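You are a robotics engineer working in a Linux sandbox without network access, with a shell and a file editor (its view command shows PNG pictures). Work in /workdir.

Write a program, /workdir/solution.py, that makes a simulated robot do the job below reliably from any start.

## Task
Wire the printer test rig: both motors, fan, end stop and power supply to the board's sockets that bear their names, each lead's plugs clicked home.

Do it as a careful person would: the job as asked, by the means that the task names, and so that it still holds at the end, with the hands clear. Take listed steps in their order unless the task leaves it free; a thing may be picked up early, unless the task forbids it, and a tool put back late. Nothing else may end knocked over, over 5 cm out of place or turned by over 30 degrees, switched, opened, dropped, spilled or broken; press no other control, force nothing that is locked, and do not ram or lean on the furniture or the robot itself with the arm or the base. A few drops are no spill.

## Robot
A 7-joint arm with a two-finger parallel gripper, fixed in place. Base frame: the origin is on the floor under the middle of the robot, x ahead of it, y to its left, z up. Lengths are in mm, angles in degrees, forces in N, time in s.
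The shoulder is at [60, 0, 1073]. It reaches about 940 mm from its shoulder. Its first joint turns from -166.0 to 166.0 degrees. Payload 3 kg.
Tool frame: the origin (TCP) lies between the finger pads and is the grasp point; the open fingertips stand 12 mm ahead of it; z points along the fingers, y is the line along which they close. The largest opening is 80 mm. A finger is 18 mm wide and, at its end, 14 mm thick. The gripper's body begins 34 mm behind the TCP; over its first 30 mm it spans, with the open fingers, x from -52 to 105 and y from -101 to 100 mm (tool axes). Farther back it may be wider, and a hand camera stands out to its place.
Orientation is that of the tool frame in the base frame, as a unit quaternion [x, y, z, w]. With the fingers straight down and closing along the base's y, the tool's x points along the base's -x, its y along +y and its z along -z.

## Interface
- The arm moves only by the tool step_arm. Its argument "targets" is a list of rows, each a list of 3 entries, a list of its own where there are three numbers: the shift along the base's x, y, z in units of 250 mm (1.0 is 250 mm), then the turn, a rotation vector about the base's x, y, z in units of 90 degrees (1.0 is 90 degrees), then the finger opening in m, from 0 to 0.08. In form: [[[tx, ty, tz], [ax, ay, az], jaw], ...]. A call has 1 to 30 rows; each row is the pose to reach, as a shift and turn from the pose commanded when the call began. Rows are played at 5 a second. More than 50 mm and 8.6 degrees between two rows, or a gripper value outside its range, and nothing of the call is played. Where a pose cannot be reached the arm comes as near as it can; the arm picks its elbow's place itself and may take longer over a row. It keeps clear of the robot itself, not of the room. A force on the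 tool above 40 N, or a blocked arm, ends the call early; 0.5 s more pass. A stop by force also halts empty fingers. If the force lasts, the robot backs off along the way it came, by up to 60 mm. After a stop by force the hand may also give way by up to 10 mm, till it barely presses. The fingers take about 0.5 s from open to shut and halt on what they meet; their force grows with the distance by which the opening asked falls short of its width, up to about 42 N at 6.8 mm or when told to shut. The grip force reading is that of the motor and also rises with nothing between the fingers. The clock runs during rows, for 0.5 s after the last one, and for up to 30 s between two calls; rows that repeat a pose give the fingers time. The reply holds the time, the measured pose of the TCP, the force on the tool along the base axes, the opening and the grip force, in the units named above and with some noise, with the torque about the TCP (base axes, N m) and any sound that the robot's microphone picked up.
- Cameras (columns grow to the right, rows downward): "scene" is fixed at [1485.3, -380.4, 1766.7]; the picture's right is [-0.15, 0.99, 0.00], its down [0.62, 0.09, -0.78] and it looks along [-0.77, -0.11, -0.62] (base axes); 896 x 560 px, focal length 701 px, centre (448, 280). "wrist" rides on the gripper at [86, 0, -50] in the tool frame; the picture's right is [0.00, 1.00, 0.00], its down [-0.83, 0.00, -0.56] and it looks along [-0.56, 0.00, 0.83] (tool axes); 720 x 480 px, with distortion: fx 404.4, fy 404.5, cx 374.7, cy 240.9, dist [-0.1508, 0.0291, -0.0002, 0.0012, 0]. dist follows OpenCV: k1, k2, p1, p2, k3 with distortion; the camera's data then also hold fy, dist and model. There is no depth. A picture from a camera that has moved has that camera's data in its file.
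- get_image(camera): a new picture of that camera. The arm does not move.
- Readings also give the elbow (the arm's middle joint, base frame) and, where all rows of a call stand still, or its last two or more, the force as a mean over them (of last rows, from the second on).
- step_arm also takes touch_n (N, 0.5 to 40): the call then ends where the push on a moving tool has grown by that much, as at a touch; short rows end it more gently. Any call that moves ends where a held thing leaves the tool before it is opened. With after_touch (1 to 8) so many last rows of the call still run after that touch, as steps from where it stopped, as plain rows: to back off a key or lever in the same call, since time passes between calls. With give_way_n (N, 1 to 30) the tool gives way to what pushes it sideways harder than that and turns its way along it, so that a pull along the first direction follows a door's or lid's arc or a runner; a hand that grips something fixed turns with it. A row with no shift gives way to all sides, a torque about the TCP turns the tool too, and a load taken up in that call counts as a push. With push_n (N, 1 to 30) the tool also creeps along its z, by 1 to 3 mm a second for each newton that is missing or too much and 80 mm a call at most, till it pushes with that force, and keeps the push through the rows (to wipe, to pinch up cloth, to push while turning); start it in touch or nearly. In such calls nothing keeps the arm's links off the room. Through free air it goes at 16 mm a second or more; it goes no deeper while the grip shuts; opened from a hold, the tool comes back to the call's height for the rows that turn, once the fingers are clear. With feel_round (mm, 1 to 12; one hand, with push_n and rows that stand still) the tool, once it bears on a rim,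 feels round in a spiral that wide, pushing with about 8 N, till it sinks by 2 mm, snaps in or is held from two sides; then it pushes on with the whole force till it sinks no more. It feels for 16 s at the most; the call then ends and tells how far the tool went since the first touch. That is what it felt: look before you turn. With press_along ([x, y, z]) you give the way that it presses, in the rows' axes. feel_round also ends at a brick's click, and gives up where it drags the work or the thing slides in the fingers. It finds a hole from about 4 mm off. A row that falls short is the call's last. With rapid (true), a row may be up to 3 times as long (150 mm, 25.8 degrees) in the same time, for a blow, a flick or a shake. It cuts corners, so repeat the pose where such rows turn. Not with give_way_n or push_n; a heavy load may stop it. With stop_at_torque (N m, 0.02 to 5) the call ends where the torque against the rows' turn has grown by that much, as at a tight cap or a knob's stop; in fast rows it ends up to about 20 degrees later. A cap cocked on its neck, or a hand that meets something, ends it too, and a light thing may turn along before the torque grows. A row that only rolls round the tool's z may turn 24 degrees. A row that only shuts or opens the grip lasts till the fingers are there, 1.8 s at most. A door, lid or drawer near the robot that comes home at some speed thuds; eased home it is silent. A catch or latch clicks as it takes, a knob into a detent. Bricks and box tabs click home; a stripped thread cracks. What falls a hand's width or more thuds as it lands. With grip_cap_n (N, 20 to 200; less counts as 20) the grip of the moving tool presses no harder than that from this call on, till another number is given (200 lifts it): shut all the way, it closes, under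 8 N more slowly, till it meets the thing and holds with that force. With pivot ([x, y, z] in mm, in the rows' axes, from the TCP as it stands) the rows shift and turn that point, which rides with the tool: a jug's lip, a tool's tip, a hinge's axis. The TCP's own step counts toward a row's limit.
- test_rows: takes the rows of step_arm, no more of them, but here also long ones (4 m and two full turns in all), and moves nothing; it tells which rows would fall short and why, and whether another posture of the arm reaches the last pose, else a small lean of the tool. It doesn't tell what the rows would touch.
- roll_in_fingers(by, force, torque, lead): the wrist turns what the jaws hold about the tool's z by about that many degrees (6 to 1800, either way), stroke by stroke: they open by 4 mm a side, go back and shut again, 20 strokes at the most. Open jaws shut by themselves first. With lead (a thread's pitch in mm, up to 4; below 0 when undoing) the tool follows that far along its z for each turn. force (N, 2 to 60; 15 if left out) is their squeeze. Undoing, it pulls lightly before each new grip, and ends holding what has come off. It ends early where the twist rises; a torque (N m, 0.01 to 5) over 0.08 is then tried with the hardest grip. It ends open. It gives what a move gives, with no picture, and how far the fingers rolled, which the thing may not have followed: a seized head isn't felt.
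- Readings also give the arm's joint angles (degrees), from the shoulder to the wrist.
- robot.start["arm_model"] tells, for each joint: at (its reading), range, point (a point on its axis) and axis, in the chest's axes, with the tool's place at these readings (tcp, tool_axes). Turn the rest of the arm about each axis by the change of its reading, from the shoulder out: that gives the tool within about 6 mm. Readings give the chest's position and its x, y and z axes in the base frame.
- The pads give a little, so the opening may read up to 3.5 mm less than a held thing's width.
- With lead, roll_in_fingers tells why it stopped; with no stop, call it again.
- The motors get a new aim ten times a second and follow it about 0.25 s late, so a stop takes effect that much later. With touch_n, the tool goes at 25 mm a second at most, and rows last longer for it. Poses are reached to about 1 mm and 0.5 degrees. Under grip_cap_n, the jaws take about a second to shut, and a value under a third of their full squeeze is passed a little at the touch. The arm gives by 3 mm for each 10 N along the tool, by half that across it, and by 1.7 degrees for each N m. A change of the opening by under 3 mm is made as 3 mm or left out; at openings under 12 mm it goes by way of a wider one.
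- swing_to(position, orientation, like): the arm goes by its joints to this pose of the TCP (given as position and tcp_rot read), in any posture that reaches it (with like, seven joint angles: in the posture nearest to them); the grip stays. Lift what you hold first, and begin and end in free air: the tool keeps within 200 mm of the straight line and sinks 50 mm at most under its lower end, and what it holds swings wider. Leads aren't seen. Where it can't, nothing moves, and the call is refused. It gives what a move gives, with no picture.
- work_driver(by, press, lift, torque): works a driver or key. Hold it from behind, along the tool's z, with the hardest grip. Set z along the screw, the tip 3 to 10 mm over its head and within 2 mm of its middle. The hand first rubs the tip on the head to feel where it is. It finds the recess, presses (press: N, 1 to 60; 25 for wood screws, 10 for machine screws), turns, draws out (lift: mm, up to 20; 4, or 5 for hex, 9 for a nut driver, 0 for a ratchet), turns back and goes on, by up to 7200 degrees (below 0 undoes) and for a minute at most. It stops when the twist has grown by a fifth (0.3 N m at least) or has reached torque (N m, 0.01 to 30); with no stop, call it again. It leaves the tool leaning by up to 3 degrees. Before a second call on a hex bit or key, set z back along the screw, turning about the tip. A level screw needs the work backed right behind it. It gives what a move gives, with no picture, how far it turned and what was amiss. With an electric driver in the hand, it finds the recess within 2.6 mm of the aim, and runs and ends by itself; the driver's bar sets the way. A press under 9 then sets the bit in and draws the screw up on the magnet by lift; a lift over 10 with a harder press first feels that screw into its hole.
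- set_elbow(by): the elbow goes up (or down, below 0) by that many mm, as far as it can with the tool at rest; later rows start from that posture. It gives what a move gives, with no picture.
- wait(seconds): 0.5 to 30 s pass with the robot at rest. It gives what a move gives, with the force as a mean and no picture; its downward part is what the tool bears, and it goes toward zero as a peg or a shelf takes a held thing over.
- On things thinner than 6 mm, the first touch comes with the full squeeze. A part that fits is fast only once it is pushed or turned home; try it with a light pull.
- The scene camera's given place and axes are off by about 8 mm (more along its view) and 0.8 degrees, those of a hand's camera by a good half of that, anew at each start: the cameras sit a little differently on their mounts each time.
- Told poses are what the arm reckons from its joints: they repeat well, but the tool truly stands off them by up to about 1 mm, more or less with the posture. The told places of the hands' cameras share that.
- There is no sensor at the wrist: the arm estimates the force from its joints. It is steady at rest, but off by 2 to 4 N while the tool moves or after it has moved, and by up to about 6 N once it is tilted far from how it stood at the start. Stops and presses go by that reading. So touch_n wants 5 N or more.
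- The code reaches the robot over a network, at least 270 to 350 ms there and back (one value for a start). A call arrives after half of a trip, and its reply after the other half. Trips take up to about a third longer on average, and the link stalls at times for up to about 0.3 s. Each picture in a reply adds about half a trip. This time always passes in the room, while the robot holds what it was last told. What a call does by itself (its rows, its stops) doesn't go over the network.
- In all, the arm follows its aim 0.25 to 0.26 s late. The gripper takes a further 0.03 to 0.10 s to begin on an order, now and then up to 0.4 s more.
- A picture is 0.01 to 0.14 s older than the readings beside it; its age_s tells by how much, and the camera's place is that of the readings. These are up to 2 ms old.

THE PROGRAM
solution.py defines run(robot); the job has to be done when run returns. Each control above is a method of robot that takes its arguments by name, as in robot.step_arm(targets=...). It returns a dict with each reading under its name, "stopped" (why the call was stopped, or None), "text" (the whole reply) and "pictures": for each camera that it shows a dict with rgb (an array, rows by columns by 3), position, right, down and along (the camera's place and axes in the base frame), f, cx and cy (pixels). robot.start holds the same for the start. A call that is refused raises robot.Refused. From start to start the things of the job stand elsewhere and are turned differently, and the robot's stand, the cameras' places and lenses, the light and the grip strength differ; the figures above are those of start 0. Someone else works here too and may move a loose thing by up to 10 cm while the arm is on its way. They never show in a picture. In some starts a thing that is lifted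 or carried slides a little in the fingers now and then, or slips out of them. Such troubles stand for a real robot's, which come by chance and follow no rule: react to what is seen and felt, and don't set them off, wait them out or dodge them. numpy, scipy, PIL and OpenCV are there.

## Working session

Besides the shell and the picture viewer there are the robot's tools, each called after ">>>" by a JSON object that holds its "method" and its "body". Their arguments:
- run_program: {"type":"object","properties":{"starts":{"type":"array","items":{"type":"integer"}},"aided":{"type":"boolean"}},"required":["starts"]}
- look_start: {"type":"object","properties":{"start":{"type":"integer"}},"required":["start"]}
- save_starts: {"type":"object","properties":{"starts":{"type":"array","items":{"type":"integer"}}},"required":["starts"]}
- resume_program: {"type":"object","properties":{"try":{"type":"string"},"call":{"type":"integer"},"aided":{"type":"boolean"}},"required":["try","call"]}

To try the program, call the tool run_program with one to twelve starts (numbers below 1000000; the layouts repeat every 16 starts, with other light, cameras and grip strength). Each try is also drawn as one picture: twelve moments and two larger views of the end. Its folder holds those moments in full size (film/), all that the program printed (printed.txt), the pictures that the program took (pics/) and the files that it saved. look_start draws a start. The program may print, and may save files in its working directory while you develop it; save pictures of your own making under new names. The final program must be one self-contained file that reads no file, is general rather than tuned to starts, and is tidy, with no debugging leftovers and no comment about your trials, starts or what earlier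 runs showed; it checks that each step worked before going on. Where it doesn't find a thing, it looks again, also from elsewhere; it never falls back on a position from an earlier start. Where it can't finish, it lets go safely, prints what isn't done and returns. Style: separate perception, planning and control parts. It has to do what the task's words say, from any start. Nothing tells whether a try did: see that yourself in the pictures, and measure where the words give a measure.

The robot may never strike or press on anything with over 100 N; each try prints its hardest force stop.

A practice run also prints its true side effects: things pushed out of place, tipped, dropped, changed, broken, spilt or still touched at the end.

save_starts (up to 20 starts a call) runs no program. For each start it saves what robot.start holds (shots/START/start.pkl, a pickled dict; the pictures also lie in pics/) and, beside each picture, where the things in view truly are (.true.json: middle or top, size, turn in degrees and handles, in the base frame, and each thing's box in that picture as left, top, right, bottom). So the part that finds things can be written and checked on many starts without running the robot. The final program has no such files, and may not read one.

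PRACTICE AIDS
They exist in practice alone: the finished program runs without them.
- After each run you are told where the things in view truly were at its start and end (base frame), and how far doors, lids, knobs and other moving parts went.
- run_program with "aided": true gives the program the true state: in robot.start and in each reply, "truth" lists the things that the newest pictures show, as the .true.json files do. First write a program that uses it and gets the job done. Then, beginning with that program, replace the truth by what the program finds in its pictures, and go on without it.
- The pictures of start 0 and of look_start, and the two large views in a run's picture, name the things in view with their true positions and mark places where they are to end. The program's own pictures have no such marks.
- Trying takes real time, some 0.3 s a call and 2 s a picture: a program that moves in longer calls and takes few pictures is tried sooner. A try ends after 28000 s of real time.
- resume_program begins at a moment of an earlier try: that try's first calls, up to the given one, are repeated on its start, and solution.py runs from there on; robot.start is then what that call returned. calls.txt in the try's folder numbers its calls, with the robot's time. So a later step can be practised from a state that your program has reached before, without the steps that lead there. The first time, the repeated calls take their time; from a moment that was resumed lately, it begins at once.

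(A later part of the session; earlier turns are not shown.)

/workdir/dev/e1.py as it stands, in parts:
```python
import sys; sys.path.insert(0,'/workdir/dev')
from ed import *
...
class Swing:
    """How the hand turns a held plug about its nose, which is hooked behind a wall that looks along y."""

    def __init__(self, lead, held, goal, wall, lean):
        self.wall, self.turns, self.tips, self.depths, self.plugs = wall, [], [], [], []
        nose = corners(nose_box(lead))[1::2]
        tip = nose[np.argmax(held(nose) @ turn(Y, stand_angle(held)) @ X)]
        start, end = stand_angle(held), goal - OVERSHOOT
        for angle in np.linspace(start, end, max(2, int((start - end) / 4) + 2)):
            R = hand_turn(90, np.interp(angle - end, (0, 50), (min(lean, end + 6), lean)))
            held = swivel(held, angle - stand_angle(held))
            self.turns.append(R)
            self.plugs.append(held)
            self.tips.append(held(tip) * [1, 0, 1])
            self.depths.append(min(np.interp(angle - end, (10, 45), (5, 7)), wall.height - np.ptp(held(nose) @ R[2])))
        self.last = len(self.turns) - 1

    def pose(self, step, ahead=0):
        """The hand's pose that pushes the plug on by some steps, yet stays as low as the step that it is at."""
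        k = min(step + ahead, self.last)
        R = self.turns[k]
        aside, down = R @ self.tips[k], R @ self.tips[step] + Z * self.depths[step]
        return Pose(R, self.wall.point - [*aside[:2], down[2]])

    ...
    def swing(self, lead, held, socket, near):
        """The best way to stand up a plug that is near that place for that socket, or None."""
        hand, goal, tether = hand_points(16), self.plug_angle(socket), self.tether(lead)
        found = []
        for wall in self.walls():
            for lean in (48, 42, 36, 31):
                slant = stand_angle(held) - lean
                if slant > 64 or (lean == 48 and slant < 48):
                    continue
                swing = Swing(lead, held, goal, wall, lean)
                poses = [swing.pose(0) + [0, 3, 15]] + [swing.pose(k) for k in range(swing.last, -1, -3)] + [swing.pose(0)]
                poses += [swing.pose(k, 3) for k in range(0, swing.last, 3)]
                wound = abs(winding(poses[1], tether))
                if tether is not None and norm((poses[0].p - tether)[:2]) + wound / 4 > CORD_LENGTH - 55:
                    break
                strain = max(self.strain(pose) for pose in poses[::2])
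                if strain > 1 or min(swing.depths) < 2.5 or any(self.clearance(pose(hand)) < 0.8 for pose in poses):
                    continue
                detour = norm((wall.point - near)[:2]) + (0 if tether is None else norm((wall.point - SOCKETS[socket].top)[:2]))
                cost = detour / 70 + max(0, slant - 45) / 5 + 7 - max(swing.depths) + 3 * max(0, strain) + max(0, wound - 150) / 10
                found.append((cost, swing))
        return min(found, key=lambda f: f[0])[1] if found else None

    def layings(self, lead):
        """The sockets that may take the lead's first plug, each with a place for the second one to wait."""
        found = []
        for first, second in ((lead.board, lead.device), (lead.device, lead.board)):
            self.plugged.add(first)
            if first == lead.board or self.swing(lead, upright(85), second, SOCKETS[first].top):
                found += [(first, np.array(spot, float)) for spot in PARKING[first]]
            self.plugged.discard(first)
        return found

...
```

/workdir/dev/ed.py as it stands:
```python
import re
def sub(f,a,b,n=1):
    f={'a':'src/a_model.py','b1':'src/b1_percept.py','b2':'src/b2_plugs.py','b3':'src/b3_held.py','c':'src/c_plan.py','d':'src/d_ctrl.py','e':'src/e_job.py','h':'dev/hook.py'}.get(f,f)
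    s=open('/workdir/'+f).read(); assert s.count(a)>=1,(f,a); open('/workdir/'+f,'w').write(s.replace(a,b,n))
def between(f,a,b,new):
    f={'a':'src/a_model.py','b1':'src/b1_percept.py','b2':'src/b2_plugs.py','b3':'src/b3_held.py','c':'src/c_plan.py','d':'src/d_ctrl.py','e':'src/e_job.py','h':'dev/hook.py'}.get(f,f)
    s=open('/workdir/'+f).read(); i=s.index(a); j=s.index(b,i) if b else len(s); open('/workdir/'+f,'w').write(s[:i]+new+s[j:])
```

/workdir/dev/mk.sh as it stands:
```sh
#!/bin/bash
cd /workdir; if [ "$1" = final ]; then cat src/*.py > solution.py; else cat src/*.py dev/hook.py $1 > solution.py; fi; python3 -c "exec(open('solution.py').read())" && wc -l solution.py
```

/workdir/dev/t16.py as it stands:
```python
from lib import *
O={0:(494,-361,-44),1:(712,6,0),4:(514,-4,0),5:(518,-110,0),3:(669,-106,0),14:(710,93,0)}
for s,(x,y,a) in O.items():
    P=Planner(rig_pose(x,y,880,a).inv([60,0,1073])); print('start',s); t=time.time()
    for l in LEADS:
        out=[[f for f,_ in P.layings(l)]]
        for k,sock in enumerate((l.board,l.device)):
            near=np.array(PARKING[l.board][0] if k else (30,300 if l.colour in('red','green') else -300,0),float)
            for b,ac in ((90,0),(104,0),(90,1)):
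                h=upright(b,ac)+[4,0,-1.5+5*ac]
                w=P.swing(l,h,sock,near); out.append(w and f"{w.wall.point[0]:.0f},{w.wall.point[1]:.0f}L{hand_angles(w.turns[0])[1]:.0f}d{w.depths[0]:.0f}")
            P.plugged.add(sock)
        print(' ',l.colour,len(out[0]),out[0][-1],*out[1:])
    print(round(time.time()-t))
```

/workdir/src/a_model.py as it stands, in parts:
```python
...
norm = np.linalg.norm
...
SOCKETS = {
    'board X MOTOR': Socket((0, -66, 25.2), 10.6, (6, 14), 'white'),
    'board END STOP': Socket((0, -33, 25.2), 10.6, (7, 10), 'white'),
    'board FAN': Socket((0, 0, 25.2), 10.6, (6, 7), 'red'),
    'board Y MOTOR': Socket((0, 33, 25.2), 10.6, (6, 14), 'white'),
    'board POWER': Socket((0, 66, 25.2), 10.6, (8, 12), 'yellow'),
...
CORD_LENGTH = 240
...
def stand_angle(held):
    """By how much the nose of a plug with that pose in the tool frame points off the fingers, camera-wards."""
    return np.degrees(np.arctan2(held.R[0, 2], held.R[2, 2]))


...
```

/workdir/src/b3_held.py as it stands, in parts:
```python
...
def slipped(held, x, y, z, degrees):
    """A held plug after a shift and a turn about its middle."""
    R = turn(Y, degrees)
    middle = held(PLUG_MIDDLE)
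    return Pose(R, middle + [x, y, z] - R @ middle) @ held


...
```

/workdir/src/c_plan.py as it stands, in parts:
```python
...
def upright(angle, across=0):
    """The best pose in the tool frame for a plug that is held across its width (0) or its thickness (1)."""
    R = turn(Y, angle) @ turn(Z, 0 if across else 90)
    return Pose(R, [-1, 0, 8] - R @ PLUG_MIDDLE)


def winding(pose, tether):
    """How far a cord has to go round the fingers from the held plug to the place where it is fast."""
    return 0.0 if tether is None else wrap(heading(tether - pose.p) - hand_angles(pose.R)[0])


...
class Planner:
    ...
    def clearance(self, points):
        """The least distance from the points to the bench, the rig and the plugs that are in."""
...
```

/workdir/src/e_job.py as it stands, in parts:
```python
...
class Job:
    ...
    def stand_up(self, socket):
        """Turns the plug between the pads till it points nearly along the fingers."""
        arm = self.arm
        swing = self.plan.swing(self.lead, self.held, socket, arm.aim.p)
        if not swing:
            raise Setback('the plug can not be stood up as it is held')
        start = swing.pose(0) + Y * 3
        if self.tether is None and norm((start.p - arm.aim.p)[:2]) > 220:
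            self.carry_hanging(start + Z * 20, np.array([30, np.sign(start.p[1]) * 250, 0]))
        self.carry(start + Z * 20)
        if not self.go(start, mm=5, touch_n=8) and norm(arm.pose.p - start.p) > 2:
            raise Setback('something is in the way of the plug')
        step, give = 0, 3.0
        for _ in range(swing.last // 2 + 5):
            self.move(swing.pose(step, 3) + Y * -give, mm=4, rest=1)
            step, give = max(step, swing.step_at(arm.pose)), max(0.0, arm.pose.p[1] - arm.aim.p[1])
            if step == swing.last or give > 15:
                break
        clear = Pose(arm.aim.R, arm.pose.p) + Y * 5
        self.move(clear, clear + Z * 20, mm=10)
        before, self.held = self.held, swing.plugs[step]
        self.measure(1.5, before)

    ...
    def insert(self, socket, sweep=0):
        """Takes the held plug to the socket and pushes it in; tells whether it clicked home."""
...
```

```bash
cd /workdir; python3 - <<'E'
import sys; sys.path.insert(0,'/workdir/dev')
from ed import *
between('c',"            for lean in (48, 42, 36, 31):","        return min(found, key=lambda f: f[0])[1]","""            for lean, shallower in itertools.product((48, 42, 36, 31), (0, 1.5)):
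                slant = stand_angle(held) - lean
                if slant > 64 or (lean == 48 and slant < 48):
                    continue
                swing = Swing(lead, held, goal, wall, lean, shallower)
                poses = [swing.pose(0) + [0, 3, 15], swing.pose(swing.last)] + [swing.pose(k) for k in range(0, swing.last, 3)]
                wound = abs(winding(poses[1], tether))
                if tether is not None and norm((poses[0].p - tether)[:2]) + wound / 4 > CORD_LENGTH - 55:
                    break
                strain = max(self.strain(pose) for pose in poses)
                poses += [swing.pose(k, 3) + Z * 1.5 for k in range(0, swing.last, 3)]
                if strain > 1 or min(swing.depths) < 2.5 or any(self.clearance(pose(hand)) < 0.7 for pose in poses):
                    continue
                detour = norm((wall.point - near)[:2]) + (0 if tether is None else norm((wall.point - SOCKETS[socket].top)[:2]))
                cost = detour / 70 + max(0, slant - 45) / 5 + 7 - max(swing.depths) + 3 * max(0, strain) + max(0, wound - 150) / 10
                found.append((cost, swing))
""")
sub('c',"def __init__(self, lead, held, goal, wall, lean):","def __init__(self, lead, held, goal, wall, lean, shallower):")
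sub('c',"min(np.interp(angle - end, (10, 45), (5, 7)), wall","min(np.interp(angle - end, (10, 45), (5, 7)) - shallower, wall")
E
cd dev; python3 t16.py
```

```text
start 0
  green 1 board Y MOTOR 56,164L42d7 56,164L42d6 56,164L42d7 83,-28L42d5 83,-28L48d5 63,-94L42d5
  red 1 board FAN 56,164L42d7 56,164L42d6 56,164L42d7 63,-94L42d7 63,-94L42d6 63,-94L42d7
  yellow 2 board POWER -1,-118L42d7 56,164L42d7 -1,-118L42d5 56,164L42d7 56,164L42d7 56,164L42d7
  blue 2 board X MOTOR -1,-118L42d7 -1,-118L42d6 -1,-118L42d3 -1,-118L42d7 -1,-118L42d6 -1,-118L42d3
  white 2 board END STOP -1,-118L42d7 None -1,-118L42d6 -1,-118L42d7 None -1,-118L42d6
14
start 1
  green 1 board Y MOTOR 56,164L42d7 56,164L42d7 56,164L42d7 83,-28L42d5 83,-28L48d5 63,-94L42d5
  red 1 board FAN 56,164L42d7 56,164L42d7 56,164L42d7 63,-94L42d7 63,-94L42d6 63,-94L42d7
  yellow 2 board POWER -1,-118L42d7 56,164L42d7 -1,-118L42d5 56,164L42d7 56,164L42d7 56,164L42d7
  blue 2 board X MOTOR -1,-118L42d7 -1,-118L42d6 -1,-118L42d3 -1,-118L42d7 -1,-118L42d6 -1,-118L42d3
  white 2 board END STOP -1,-118L42d7 None -1,-118L42d6 -1,-118L42d7 None -1,-118L42d6
14
start 4
  green 1 board Y MOTOR 56,164L42d7 56,164L42d6 56,164L42d7 83,-28L42d5 83,-28L48d5 63,-94L42d5
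  red 1 board FAN 56,164L42d7 56,164L42d6 56,164L42d7 63,-94L42d7 63,-94L42d6 63,-94L42d7
  yellow 2 board POWER -1,-118L42d7 56,164L42d7 -1,-118L42d5 56,164L42d7 56,164L42d7 56,164L42d7
  blue 2 board X MOTOR -1,-118L42d7 -1,-118L42d6 -1,-118L42d3 -1,-118L42d7 -1,-118L42d6 -1,-118L42d3
  white 2 board END STOP -1,-118L42d7 None -1,-118L42d6 -1,-118L42d7 None -1,-118L42d6
14
start 5
  green 1 board Y MOTOR 56,164L42d7 56,164L42d6 56,164L42d7 83,-28L42d5 83,-28L48d5 63,-94L42d5
  red 1 board FAN 56,164L42d7 56,164L42d6 56,164L42d7 63,-94L42d7 63,-94L42d6 63,-94L42d7
  yellow 2 board POWER -1,-118L42d7 56,164L42d7 -1,-118L42d5 56,164L42d7 56,164L42d7 56,164L42d7
  blue 2 board X MOTOR -1,-118L42d7 -1,-118L42d6 -1,-118L42d3 -1,-118L42d7 -1,-118L42d6 -1,-118L42d3
  white 2 board END STOP -1,-118L42d7 None -1,-118L42d6 -1,-118L42d7 None -1,-118L42d6
15
start 3
  green 1 board Y MOTOR 56,164L42d7 56,164L42d6 56,164L42d7 83,-28L42d5 83,-28L48d5 63,-94L42d5
  red 1 board FAN 56,164L42d7 56,164L42d6 56,164L42d7 63,-94L42d7 63,-94L42d6 63,-94L42d7
  yellow 2 board POWER -1,-118L42d7 56,164L42d7 -1,-118L42d5 56,164L42d7 56,164L42d7 56,164L42d7
  blue 2 board X MOTOR -1,-118L42d7 -1,-118L42d6 -1,-118L42d3 -1,-118L42d7 -1,-118L42d6 -1,-118L42d3
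  white 2 board END STOP -1,-118L42d7 None -1,-118L42d6 -1,-118L42d7 None -1,-118L42d6
14
start 14
  green 1 board Y MOTOR 56,164L42d7 56,164L42d7 56,164L42d7 83,-28L42d5 83,-28L48d5 63,-94L42d5
  red 1 board FAN 56,164L42d7 56,164L42d7 56,164L42d7 63,-94L42d7 63,-94L42d6 63,-94L42d7
  yellow 2 board POWER -1,-118L42d7 56,164L42d7 -1,-118L42d5 56,164L42d7 56,164L42d7 56,164L42d7
  blue 2 board X MOTOR -1,-118L42d7 -1,-118L42d6 -1,-118L42d3 -1,-118L42d7 -1,-118L42d6 -1,-118L42d3
  white 2 board END STOP -1,-118L42d7 None -1,-118L42d6 -1,-118L42d7 None -1,-118L42d6
13
```

```bash
cd /workdir; python3 - <<'E'
import sys; sys.path.insert(0,'/workdir/dev')
from ed import *
sub('c',"self.swing(lead, upright(85), second","self.swing(lead, upright(85) + [4, 0, -1.5], second")
sub('e',"""        swing = self.plan.swing(self.lead, self.held, socket, arm.aim.p)
        if not swing:""","""        flatter = slipped(self.held, 0, 0, 0, np.clip(90 - stand_angle(self.held), -12, 0))
        swing = self.plan.swing(self.lead, self.held, socket, arm.aim.p) or self.plan.swing(self.lead, flatter, socket, arm.aim.p)
        if not swing:""")
sub('h',"DOTS=0","DOTS=4000")
E
dev/mk.sh; cd dev; python3 t16.py | head -6
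```

```text
1747 solution.py
start 0
  green 2 Y MOTOR 56,164L42d7 56,164L42d6 56,164L42d7 83,-28L42d5 83,-28L48d5 63,-94L42d5
  red 2 FAN 56,164L42d7 56,164L42d6 56,164L42d7 63,-94L42d7 63,-94L42d6 63,-94L42d7
  yellow 2 board POWER -1,-118L42d7 56,164L42d7 -1,-118L42d5 56,164L42d7 56,164L42d7 56,164L42d7
  blue 3 X MOTOR -1,-118L42d7 -1,-118L42d6 -1,-118L42d3 -1,-118L42d7 -1,-118L42d6 -1,-118L42d3
  white 2 board END STOP -1,-118L42d7 None -1,-118L42d6 -1,-118L42d7 None -1,-118L42d6
```

>>> {"method": "run_program", "body": {"starts": [7,14,5,3], "aided": true}}

```text
start 7: the program ran to its end; ended at 915 s after 476 calls; force stops 0; side effects: none; picture: runs/030_start7/film.png
truly, at the start (base frame, mm): green motor lead middle [778.0, 259.0, 883.0]; green plug middle [723.0, 311.0, 885.0], turned -116.0 degrees; green plug middle [702.0, 268.0, 885.0], turned -116.0 degrees; red fan lead middle [654.0, 221.0, 883.0]; red plug middle [583.0, 251.0, 885.0], turned -95.0 degrees; red plug middle [580.0, 203.0, 885.0], turned -95.0 degrees; yellow power lead middle [749.0, -300.0, 883.0]; yellow plug middle [673.0, -292.0, 885.0], turned -78.0 degrees; yellow plug middle [683.0, -339.0, 885.0], turned -78.0 degrees; white switch lead middle [660.0, -448.0, 883.0]; white plug middle [597.0, -405.0, 885.0], turned -108.0 degrees; white plug middle [584.0, -450.0, 885.0], turned -105.0 degrees; blue motor lead middle [686.0, -512.0, 883.0]; blue plug middle [612.0, -509.0, 885.0], turned -74.0 degrees; blue plug middle [619.0, -547.0, 885.0], turned -78.0 degrees; wire brush middle [840.0, 190.0, 900.0], turned -87.0 degrees
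truly, at the end (base frame, mm): green motor lead middle [682.0, -63.0, 943.0]; green plug middle [697.0, -93.0, 950.0], turned -90.0 degrees; green plug middle [613.0, -22.0, 915.0], turned -90.0 degrees; red fan lead middle [668.0, -92.0, 950.0]; red plug middle [677.0, -159.0, 914.0], turned -89.0 degrees; red plug middle [614.0, -55.0, 915.0], turned -91.0 degrees; yellow power lead middle [656.0, 25.0, 955.0]; yellow plug middle [614.0, 11.0, 915.0], turned -90.0 degrees; yellow plug middle [632.0, 78.0, 940.0], turned 90.0 degrees; white switch lead middle [654.0, -139.0, 964.0]; white plug middle [614.0, -88.0, 915.0], turned -90.0 degrees; white plug middle [614.0, -183.0, 914.0], turned -90.0 degrees; blue motor lead middle [665.0, -80.0, 967.0]; blue plug middle [614.0, -121.0, 915.0], turned -90.0 degrees; blue plug middle [695.0, -13.0, 950.0], turned -91.0 degrees; glass wash jar middle [840.0, -30.0, 925.0], turned -90.0 degrees
truly, parts that move: frame corner screw turns from 0 (shut) to 1440 (open) degrees: 0 at the start, 0 to 0 on the way, 0 at the end
.........................................................................................................................................................................................................................................................................................................................................................................................................................................................................................................................................................................................................................................................................................................................................................................................................................................................................................................................................................................................................................................................................................................................................................................................................................................................................................................................................................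..........................................................................................................................................................................................................................................................................................................................................................................................................................................................................................................................................................................................................................................................................................................................................................................................................................................................................................................................................................................................................................................................................................................................................................................................................................................

start 14: the program ran to its end; ended at 873 s after 466 calls; force stops 0; side effects: none; picture: runs/030_start14/film.png
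truly, at the start (base frame, mm): green motor lead middle [780.0, 416.0, 883.0]; green plug middle [710.0, 448.0, 885.0], turned -96.0 degrees; green plug middle [705.0, 400.0, 885.0], turned -96.0 degrees; red fan lead middle [815.0, 330.0, 883.0]; red plug middle [743.0, 357.0, 885.0], turned -92.0 degrees; red plug middle [742.0, 309.0, 885.0], turned -92.0 degrees; yellow power lead middle [750.0, -186.0, 883.0]; yellow plug middle [680.0, -153.0, 885.0], turned -97.0 degrees; yellow plug middle [674.0, -201.0, 885.0], turned -97.0 degrees; white switch lead middle [885.0, -230.0, 883.0]; white plug middle [814.0, -205.0, 885.0], turned -90.0 degrees; white plug middle [810.0, -252.0, 885.0], turned -92.0 degrees; blue motor lead middle [770.0, -316.0, 883.0]; blue plug middle [697.0, -339.0, 885.0], turned -54.0 degrees; blue plug middle [725.0, -378.0, 885.0], turned -54.0 degrees
truly, at the end (base frame, mm): green motor lead middle [785.0, 98.0, 949.0]; green plug middle [797.0, 57.0, 950.0], turned -89.0 degrees; green plug middle [714.0, 128.0, 915.0], turned -90.0 degrees; red fan lead middle [764.0, 49.0, 952.0]; red plug middle [714.0, 95.0, 915.0], turned -91.0 degrees; red plug middle [776.0, -9.0, 914.0], turned 92.0 degrees; yellow power lead middle [761.0, 176.0, 961.0]; yellow plug middle [714.0, 161.0, 915.0], turned -90.0 degrees; yellow plug middle [734.0, 228.0, 940.0], turned 90.0 degrees; white switch lead middle [748.0, 15.0, 960.0]; white plug middle [712.0, 62.0, 915.0], turned -90.0 degrees; white plug middle [714.0, -33.0, 914.0], turned -90.0 degrees; blue motor lead middle [766.0, 70.0, 970.0]; blue plug middle [713.0, 29.0, 915.0], turned -89.0 degrees; blue plug middle [796.0, 137.0, 950.0], turned -91.0 degrees; glass wash jar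 middle [940.0, 120.0, 925.0], turned -90.0 degrees
truly, parts that move: frame corner screw turns from 0 (shut) to 1440 (open) degrees: 0 at the start, 0 to 0 on the way, 0 at the end
.....................................................................................................................................................................................................................................................................................................................................................................................................................................................................................................................................................................................................................................................................................................................................................................................................................................................................................................................................................................................................................................................................................................................................................................................................................................................................................................................................................................................................................................................................................................................................................................................................................................................................................................................................................................................................................................................................................................................................................................................................................................................................................................................................................................................................................................................................................................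..............................................................................................................................................................................................................................................................................................

start 5: the program ran to its end; ended at 823 s after 465 calls; force stops 0; side effects: none; picture: runs/030_start5/film.png
truly, at the start (base frame, mm): green motor lead middle [585.0, 229.0, 883.0]; green plug middle [513.0, 255.0, 885.0], turned -92.0 degrees; green plug middle [511.0, 207.0, 885.0], turned -92.0 degrees; red fan lead middle [559.0, 139.0, 883.0]; red plug middle [489.0, 170.0, 885.0], turned -95.0 degrees; red plug middle [484.0, 122.0, 885.0], turned -95.0 degrees; yellow power lead middle [543.0, -319.0, 883.0]; yellow plug middle [468.0, -337.0, 885.0], turned -58.0 degrees; yellow plug middle [494.0, -378.0, 885.0], turned -58.0 degrees; white switch lead middle [655.0, -448.0, 883.0]; white plug middle [604.0, -391.0, 885.0], turned -120.0 degrees; white plug middle [580.0, -432.0, 885.0], turned -120.0 degrees; blue motor lead middle [698.0, -512.0, 883.0]; blue plug middle [621.0, -525.0, 885.0], turned -64.0 degrees; blue plug middle [642.0, -560.0, 885.0], turned -68.0 degrees
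truly, at the end (base frame, mm): green motor lead middle [580.0, -101.0, 950.0]; green plug middle [596.0, -143.0, 950.0], turned -90.0 degrees; green plug middle [513.0, -73.0, 915.0], turned -90.0 degrees; red fan lead middle [567.0, -142.0, 951.0]; red plug middle [575.0, -209.0, 914.0], turned -89.0 degrees; red plug middle [514.0, -105.0, 915.0], turned -91.0 degrees; yellow power lead middle [558.0, -27.0, 957.0]; yellow plug middle [513.0, -39.0, 915.0], turned -90.0 degrees; yellow plug middle [534.0, 28.0, 940.0], turned 90.0 degrees; white switch lead middle [522.0, -202.0, 980.0]; white plug middle [513.0, -139.0, 915.0], turned -91.0 degrees; white plug middle [511.0, -233.0, 914.0], turned -90.0 degrees; blue motor lead middle [568.0, -131.0, 968.0]; blue plug middle [514.0, -171.0, 915.0], turned -90.0 degrees; blue plug middle [597.0, -63.0, 950.0], turned -90.0 degrees; glass wash jar middle [740.0, -80.0, 925.0], turned -90.0 degrees
truly, parts that move: frame corner screw turns from 0 (shut) to 1440 (open) degrees: 0 at the start, 0 to 0 on the way, 0 at the end
.................................................................................................................................................................................................................................................................................................................................................................................................................................................................................................................................................................................................................................................................................................................................................................................................................................................................................................................................................................................................................................................................................................................................................................................................................................................................................................................................................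..................................................................................................................................................................................................................................................................................................................................................................................................................................................................................................................................................................................................................................................................................................................................................................................................................................................................................................................................................................................................................................................................................................................................................................................................................................................

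start 3: the program ran to its end; ended at 1077 s after 575 calls; force stops 0; side effects: rig red lead b is still touched; picture: runs/030_start3/film.png
truly, at the start (base frame, mm): green motor lead middle [831.0, 220.0, 883.0]; green plug middle [758.0, 245.0, 885.0], turned -91.0 degrees; green plug middle [757.0, 197.0, 885.0], turned -91.0 degrees; red fan lead middle [721.0, 156.0, 883.0]; red plug middle [646.0, 174.0, 885.0], turned -85.0 degrees; red plug middle [650.0, 126.0, 885.0], turned -85.0 degrees; yellow power lead middle [747.0, -349.0, 883.0]; yellow plug middle [675.0, -318.0, 885.0], turned -97.0 degrees; yellow plug middle [673.0, -366.0, 885.0], turned -96.0 degrees; white switch lead middle [805.0, -394.0, 884.0]; white plug middle [728.0, -386.0, 886.0], turned -78.0 degrees; white plug middle [738.0, -434.0, 885.0], turned -76.0 degrees; blue motor lead middle [689.0, -555.0, 883.0]; blue plug middle [616.0, -533.0, 885.0], turned -89.0 degrees; blue plug middle [617.0, -581.0, 885.0], turned -89.0 degrees
truly, at the end (base frame, mm): green motor lead middle [727.0, -99.0, 954.0]; green plug middle [746.0, -144.0, 950.0], turned -90.0 degrees; green plug middle [663.0, -72.0, 915.0], turned -90.0 degrees; red fan lead middle [719.0, -143.0, 950.0]; red plug middle [726.0, -209.0, 914.0], turned -89.0 degrees; red plug middle [664.0, -105.0, 915.0], turned -89.0 degrees; yellow power lead middle [700.0, -4.0, 942.0]; yellow plug middle [663.0, -39.0, 915.0], turned -90.0 degrees; white switch lead middle [597.0, -87.0, 898.0]; white plug middle [684.0, -95.0, 904.0], turned -124.0 degrees; white plug middle [639.0, -138.0, 900.0], turned -126.0 degrees; blue motor lead middle [719.0, -131.0, 969.0]; blue plug middle [663.0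, -171.0, 915.0], turned -90.0 degrees; blue plug middle [747.0, -64.0, 950.0], turned -91.0 degrees; glass wash jar middle [890.0, -80.0, 925.0], turned -90.0 degrees; frame corner middle [901.0, -250.0, 889.0], turned -90.0 degrees
truly, parts that move: frame corner screw turns from 0 (shut) to 1440 (open) degrees: 0 at the start, 0 to 0 on the way, 0 at the end
...............................................................................................................................................................................................................................................................................................................................................................................................................................................................................................................................................................................................................................................................................................................................................................................................................................................................................................................................................................................................................................................................................................................................................................................................................................................................................................................................................................................................................................................................................................................................................................................................................................................................................................................................................................................................................................................................................................................................................................................................................................................................................................................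....................................................................................................................................................................................................................................................................................................................................................................................................................................................................................
```

```bash
cd /workdir; ls runs | tail -12; wc -l src/*; cat dev/pr.sh; cat dev/hook.py
```

```text
024_start4
025_start7
026_start1
027_start0
027_start14
027_start7
028_start14
029_start14
030_start14
030_start3
030_start5
030_start7
  194 src/a_model.py
  209 src/b1_percept.py
  220 src/b2_plugs.py
  121 src/b3_held.py
  332 src/c_plan.py
   79 src/d_ctrl.py
  457 src/e_job.py
 1612 total
#!/bin/bash
# pr.sh RUN START from to [pattern to drop]
f=$(ls -d /workdir/runs/$(printf %03d $1)_start$2)/printed.txt
awk -v a=${3:-0} -v b=${4:-99999} '/^\[[0-9]+\|/{split(substr($1,2),x,"|"); n=x[1]+0} n>=a&&n<=b' $f | grep -v -E "${5:-walls|mouth|took|probes|^  File|^    [a-z~ ]*[a-z~^]}" | sed -E 's/ +/ /g; s/\[ /[/g; s/ \]/]/g; s/stopped in row ([0-9]+): (.{25}).*/STOP\1 \2/' | cut -c1-130


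# ---------------- development hook
import pickle,time,traceback
np.set_printoptions(precision=1,suppress=True,linewidth=220)
DBG={}; LOG=[]; G={}; CL=None
def _truth(col=''):
    out=[]; F=G['job'].arm.frame
    for t in G.get('truth') or []:
        if t['name'].endswith('plug') and t['name'].startswith(col):
            y=np.radians(t['yaw']); ti=np.radians(t['tilt']); a=np.array([np.sin(y)*np.sin(ti),-np.cos(y)*np.sin(ti),-np.cos(ti)])
            out.append((F.inv(np.array(t['centre'])+[0,0,.3])-F.R.T@a*.5,F.R.T@a,t))
    return out
def _now(): return f"[{G['n']}|{G['job'].arm.reply['time_s']:.0f}]"
class _R:
    def __init__(s,r): s.r=r; s.start=r.start
    def __getattr__(s,k):
        f=getattr(s.r,k)
        if k=='Refused': return f
        def g(**kw):
            try: r=f(**kw)
            except s.r.Refused as e: print('   REFUSED',k,str(e)[:200]); raise
            G['n']+=1
            if k=='get_image':
                G['truth']=r.get('truth'); j=G.get('job'); p=dict(r['pictures'][kw['camera']])
                p['rgb']=cv2.imencode('.png',p['rgb'])[1]
                LOG.append(dict(pic=p,cam=kw['camera'],n=G['n'],step=G.get('step'),truth=G['truth'],tool=(j.arm.pose.R,j.arm.pose.p),width=j.arm.width,frame=(j.arm.frame.R,j.arm.frame.p),mount=(j.mount.R,j.mount.p),gains=j.gains,plugged=set(j.plan.plugged)))
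            elif k in('step_arm','swing_to','set_elbow'):
                a=G['job'].arm; P=a.frame.inv(r['position']); st=r['stopped'] or ('SHORT' if 'out of reach' in r['text'] else None); h=r.get('heard')
                print(G['n'],G.get('step'),round(r['time_s'],1),len(kw['targets']) if k=='step_arm' else (k,np.round(kw.get('like',0))),kw.get('touch_n',''),P,hand_angles(a.frame.R.T@Rotation.from_quat(r['tcp_rot']).as_matrix()),'F',a.frame.R.T@np.array(r.get('mean force',r['ft_force'])),r['width'],r['grip_force'],np.round(r['joint angles']),'|',re.sub(r'(?m)^(time_s|position|tcp_rot|ft_force|moment|width|grip_force|joint angles|elbow|chest \w+|mean force|joints allow[^:]*):.*$','',r['text']).replace('\n',' ').strip()[:300],file=CL,flush=True)
                if st or (h and 'snap' not in str(h)) or G.get('push') and 'mean force' in r:
                    print(f"     [{G['n']}]",P,'F',a.frame.R.T@np.array(r.get('mean force',r['ft_force'])),'w',r['width'],r['grip_force'],(st or '')[:70],h or '')
            return r
        return g
def _wrap(cls,name,after=None):
    f=getattr(cls,name) if cls else globals()[name]
    def g(*a,**k):
        old=G.get('step')
        if cls is Job and name!='measure':
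            G['step']=name+' '+a[0].lead.colour+' '+' '.join(x for x in a[1:] if isinstance(x,str)); print(_now(),G['step'])
        try: r=f(*a,**k)
        finally: G['step']=old
        if after: after(r,*a,**k)
        return r
    if cls: setattr(cls,name,g)
    else: globals()[name]=g
def _P(p): return (p.R,p.p)
def _plugs(r,views,lead,*a):
    LOG[-1].setdefault('plugs',[]).extend((lead.colour,_P(s.pose),s.score) for s in r)
    for s in r:
        m=s.pose(PLUG_MIDDLE); t=min(_truth(lead.colour),key=lambda t:norm(t[0]-m),default=None)
        print(f"   #{len(LOG)-1} plug",m,'dir',round(heading(s.pose.R[:,2])),'dip',round(-np.degrees(np.arcsin(s.pose.R[2,2]))),'roll',round(np.degrees(np.arctan2(abs(s.pose.R[2,0]),abs(s.pose.R[2,1])))),f'sc {s.score:.2f}',*(('err',m-t[0],round(np.degrees(np.arccos(min(1,t[1]@s.pose.R[:,2]))))) if t else ()))
    if not r: print(f"   #{len(LOG)-1} none; truth",[t[0] for t in _truth(lead.colour)])
def _beta(tool,t,held):
    out=[]
    for a in (t[1],t[1]*[-1,-1,1]):
        a=tool.R.T@a; a=a*np.sign(a@[.7,0,.7]); out.append(round(np.degrees(np.arctan2(a[0],a[2]))))
    return out
def _held(r,view,lead,exp,width,doubt): G['fits'].append((exp,r))
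def _grasp(g,pl,plug,others,*a):
    print('   grasp',*((hand_angles(g.pose.R),g.pose.p,'open',round(g.opening),'w',g.width,'cost',round(g.cost,1),'others',len(others)) if g else (None,)))
def _walls(r,*a):
    if (G.get('step') or '').startswith('stand'): print('   wall',r and (r.wall.point.round().tolist(),round(hand_angles(r.turns[0])[1]),round(r.depths[0],1),r.last)); G['sw']=[]
_sa=Swing.step_at
def _sa2(s,p):
    k=_sa(s,p); a=G['job'].arm; G.setdefault('sw',[]).append(f"{k}/{p.p[1]-a.aim.p[1]:.0f}/{a.force[1]:.0f}"); return k
Swing.step_at=_sa2
_me=Job.measure
def _me2(j,*a):
    if G.get('sw'): print('   swing',*G.pop('sw'))
    G['fits']=[]; v=_me(j,*a); m=j.held(PLUG_MIDDLE); LOG[-1]['tool']=_P(v.tool); ex,sc,d=G['fits'][0][0],[f[1].score for f in G['fits'] if f[1].pose is j.held][0],a[0]
    LOG[-1]['held']=(j.lead.colour,_P(ex),_P(j.held),d,sc); t=min(_truth(j.lead.colour),key=lambda t:norm(t[0]-v.tool.p),default=None)
    print(f"   #{len(LOG)-1} held",m[::2],round(stand_angle(j.held)),'sc',*[f'{f[1].score:.2f}'+(f'@{stand_angle(f[1].pose):.0f}' if len(G['fits'])>1 else '') for f in G['fits']],f'w {j.arm.width:.0f} exp',ex(PLUG_MIDDLE)[::2],round(stand_angle(ex)),*(('true',v.tool.inv(t[0])[::2],_beta(v.tool,t,j.held)) if t else ()))
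    return v
Job.measure=_me2
_tr=Job.travel
def _tr2(j,*a,**k):
    _tr(j,*a,**k)
    if k.get('rest')==5 and HANG:
        v=j.view(); print(f"   #{len(LOG)-1} hanging",[t[0]-j.arm.pose.p for t in _truth(j.lead.colour) if norm(t[0]-j.arm.pose.p)>30],hand_angles(j.arm.pose.R))
Job.travel=_tr2; HANG=1
_cp=Arm.change_posture
def _cp2(a,j): o=np.round(a.reply['joint angles']); _cp(a,j); print('   posture',o,'->',np.round(a.reply['joint angles']))
Arm.change_posture=_cp2
_init=Job.__init__
def _i(s,r): G['job']=s; _init(s,r)
Job.__init__=_i
for _n in ('pick','stand_up','insert','put_down','unplug','check'):
    if hasattr(Job,_n): _wrap(Job,_n)
_wrap(Job,'find_rig',lambda r,j:print('   rig',j.arm.frame.p,round(heading(j.arm.frame.R[:,0]),2),'mount',j.mount.p,np.round(turn_vector(j.mount.R),2).tolist(),np.round(j.gains,2).tolist()))
_wrap(None,'socket_state',lambda r,v,l,s: r=='filled' or print('   state',s,r)); _wrap(None,'find_plugs',_plugs); _wrap(None,'find_held',_held); _wrap(Planner,'grasp',_grasp); _wrap(Planner,'swing',_walls)
def _take(r,j,*a): print('   took w',j.arm.width,'f',j.arm.reply['grip_force'],'off',j.arm.pose.p-a[0].p)
_wrap(None,'find_mouth',lambda r,v,n,*a: print('   mouth',None if r is None else r-SOCKETS[n].top) if (G.get('step') or '').startswith('insert') else None)
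_fm=Job.feel_mouth; _sd=Job.set_down; _pu=Job.push
def _sd2(j,h): _sd(j,h); G.setdefault('zs',[]).append(round(float(j.arm.pose.p[2]-h.p[2]),1))
def _fm2(j,h):
    G['zs']=[]; r=_fm(j,h); print('   probes',G['zs'],'->',None if r is None else r.p[:2]-h.p[:2],'hand',hand_angles(h.R)); return r
def _pu2(j,h):
    G['push']=0; G['zs']=[]; out=[]; n=j.arm.note
    def n2(r): x=n(r); out.append(f"{(j.arm.pose@j.held)(Z*7)[2]-(h@j.held)(Z*7)[2]:.1f}/{j.arm.force[2]:.0f}"); return x
    j.arm.note=n2
    try: r=_pu(j,h)
    finally: del j.arm.note
    print('   push',*out,r,'grip',j.arm.reply['grip_force']); return r
Job.feel_mouth=_fm2; Job.set_down=_sd2; Job.push=_pu2
_t=Job.take
def _t2(j,*a):
    try: _t(j,*a)
    finally: _take(0,j,*a)
Job.take=_t2
_lg=Job.let_go
class Enough(Exception): pass
def _lg2(j):
    G['setbacks']=G.get('setbacks',0)+1
    if G['setbacks']>MAXSET: raise Enough()
    _lg(j)
Job.let_go=_lg2; MAXSET=6
_run=run
def run(robot):
    global CL
    G['n']=0; t=time.process_time(); CL=open('calls.log','w')
    try: _run(_R(robot))
    except Exception: traceback.print_exc(limit=-2)
    finally:
        _R(robot).get_image(camera='scene')
        pickle.dump(LOG,open('log.pkl','wb')); print('cpu',round(time.process_time()-t),'\n'+'.'*DOTS)
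DOTS=4000
def resumed(robot,run,idx,colour):
    robot.start.setdefault('pictures',{})['wrist']=robot.r.get_image(camera='wrist')['pictures']['wrist']
    if 'arm_model' not in robot.start: robot.start['arm_model']=pickle.load(open('/workdir/shots/1/start.pkl','rb'))['arm_model']
    job=Job(robot); e=pickle.load(open(f'/workdir/runs/{run}/log.pkl','rb'))[idx]
    job.work_in(Pose(*e['frame'])); job.mount=Pose(*e['mount']); job.gains=e['gains']; job.plan.plugged=set(e['plugged'])
    job.lead=next(l for l in LEADS if l.colour==colour)
    if 'held' in e: job.held=Pose(*e['held'][2]); job.arm.jaw=0
    return job
```

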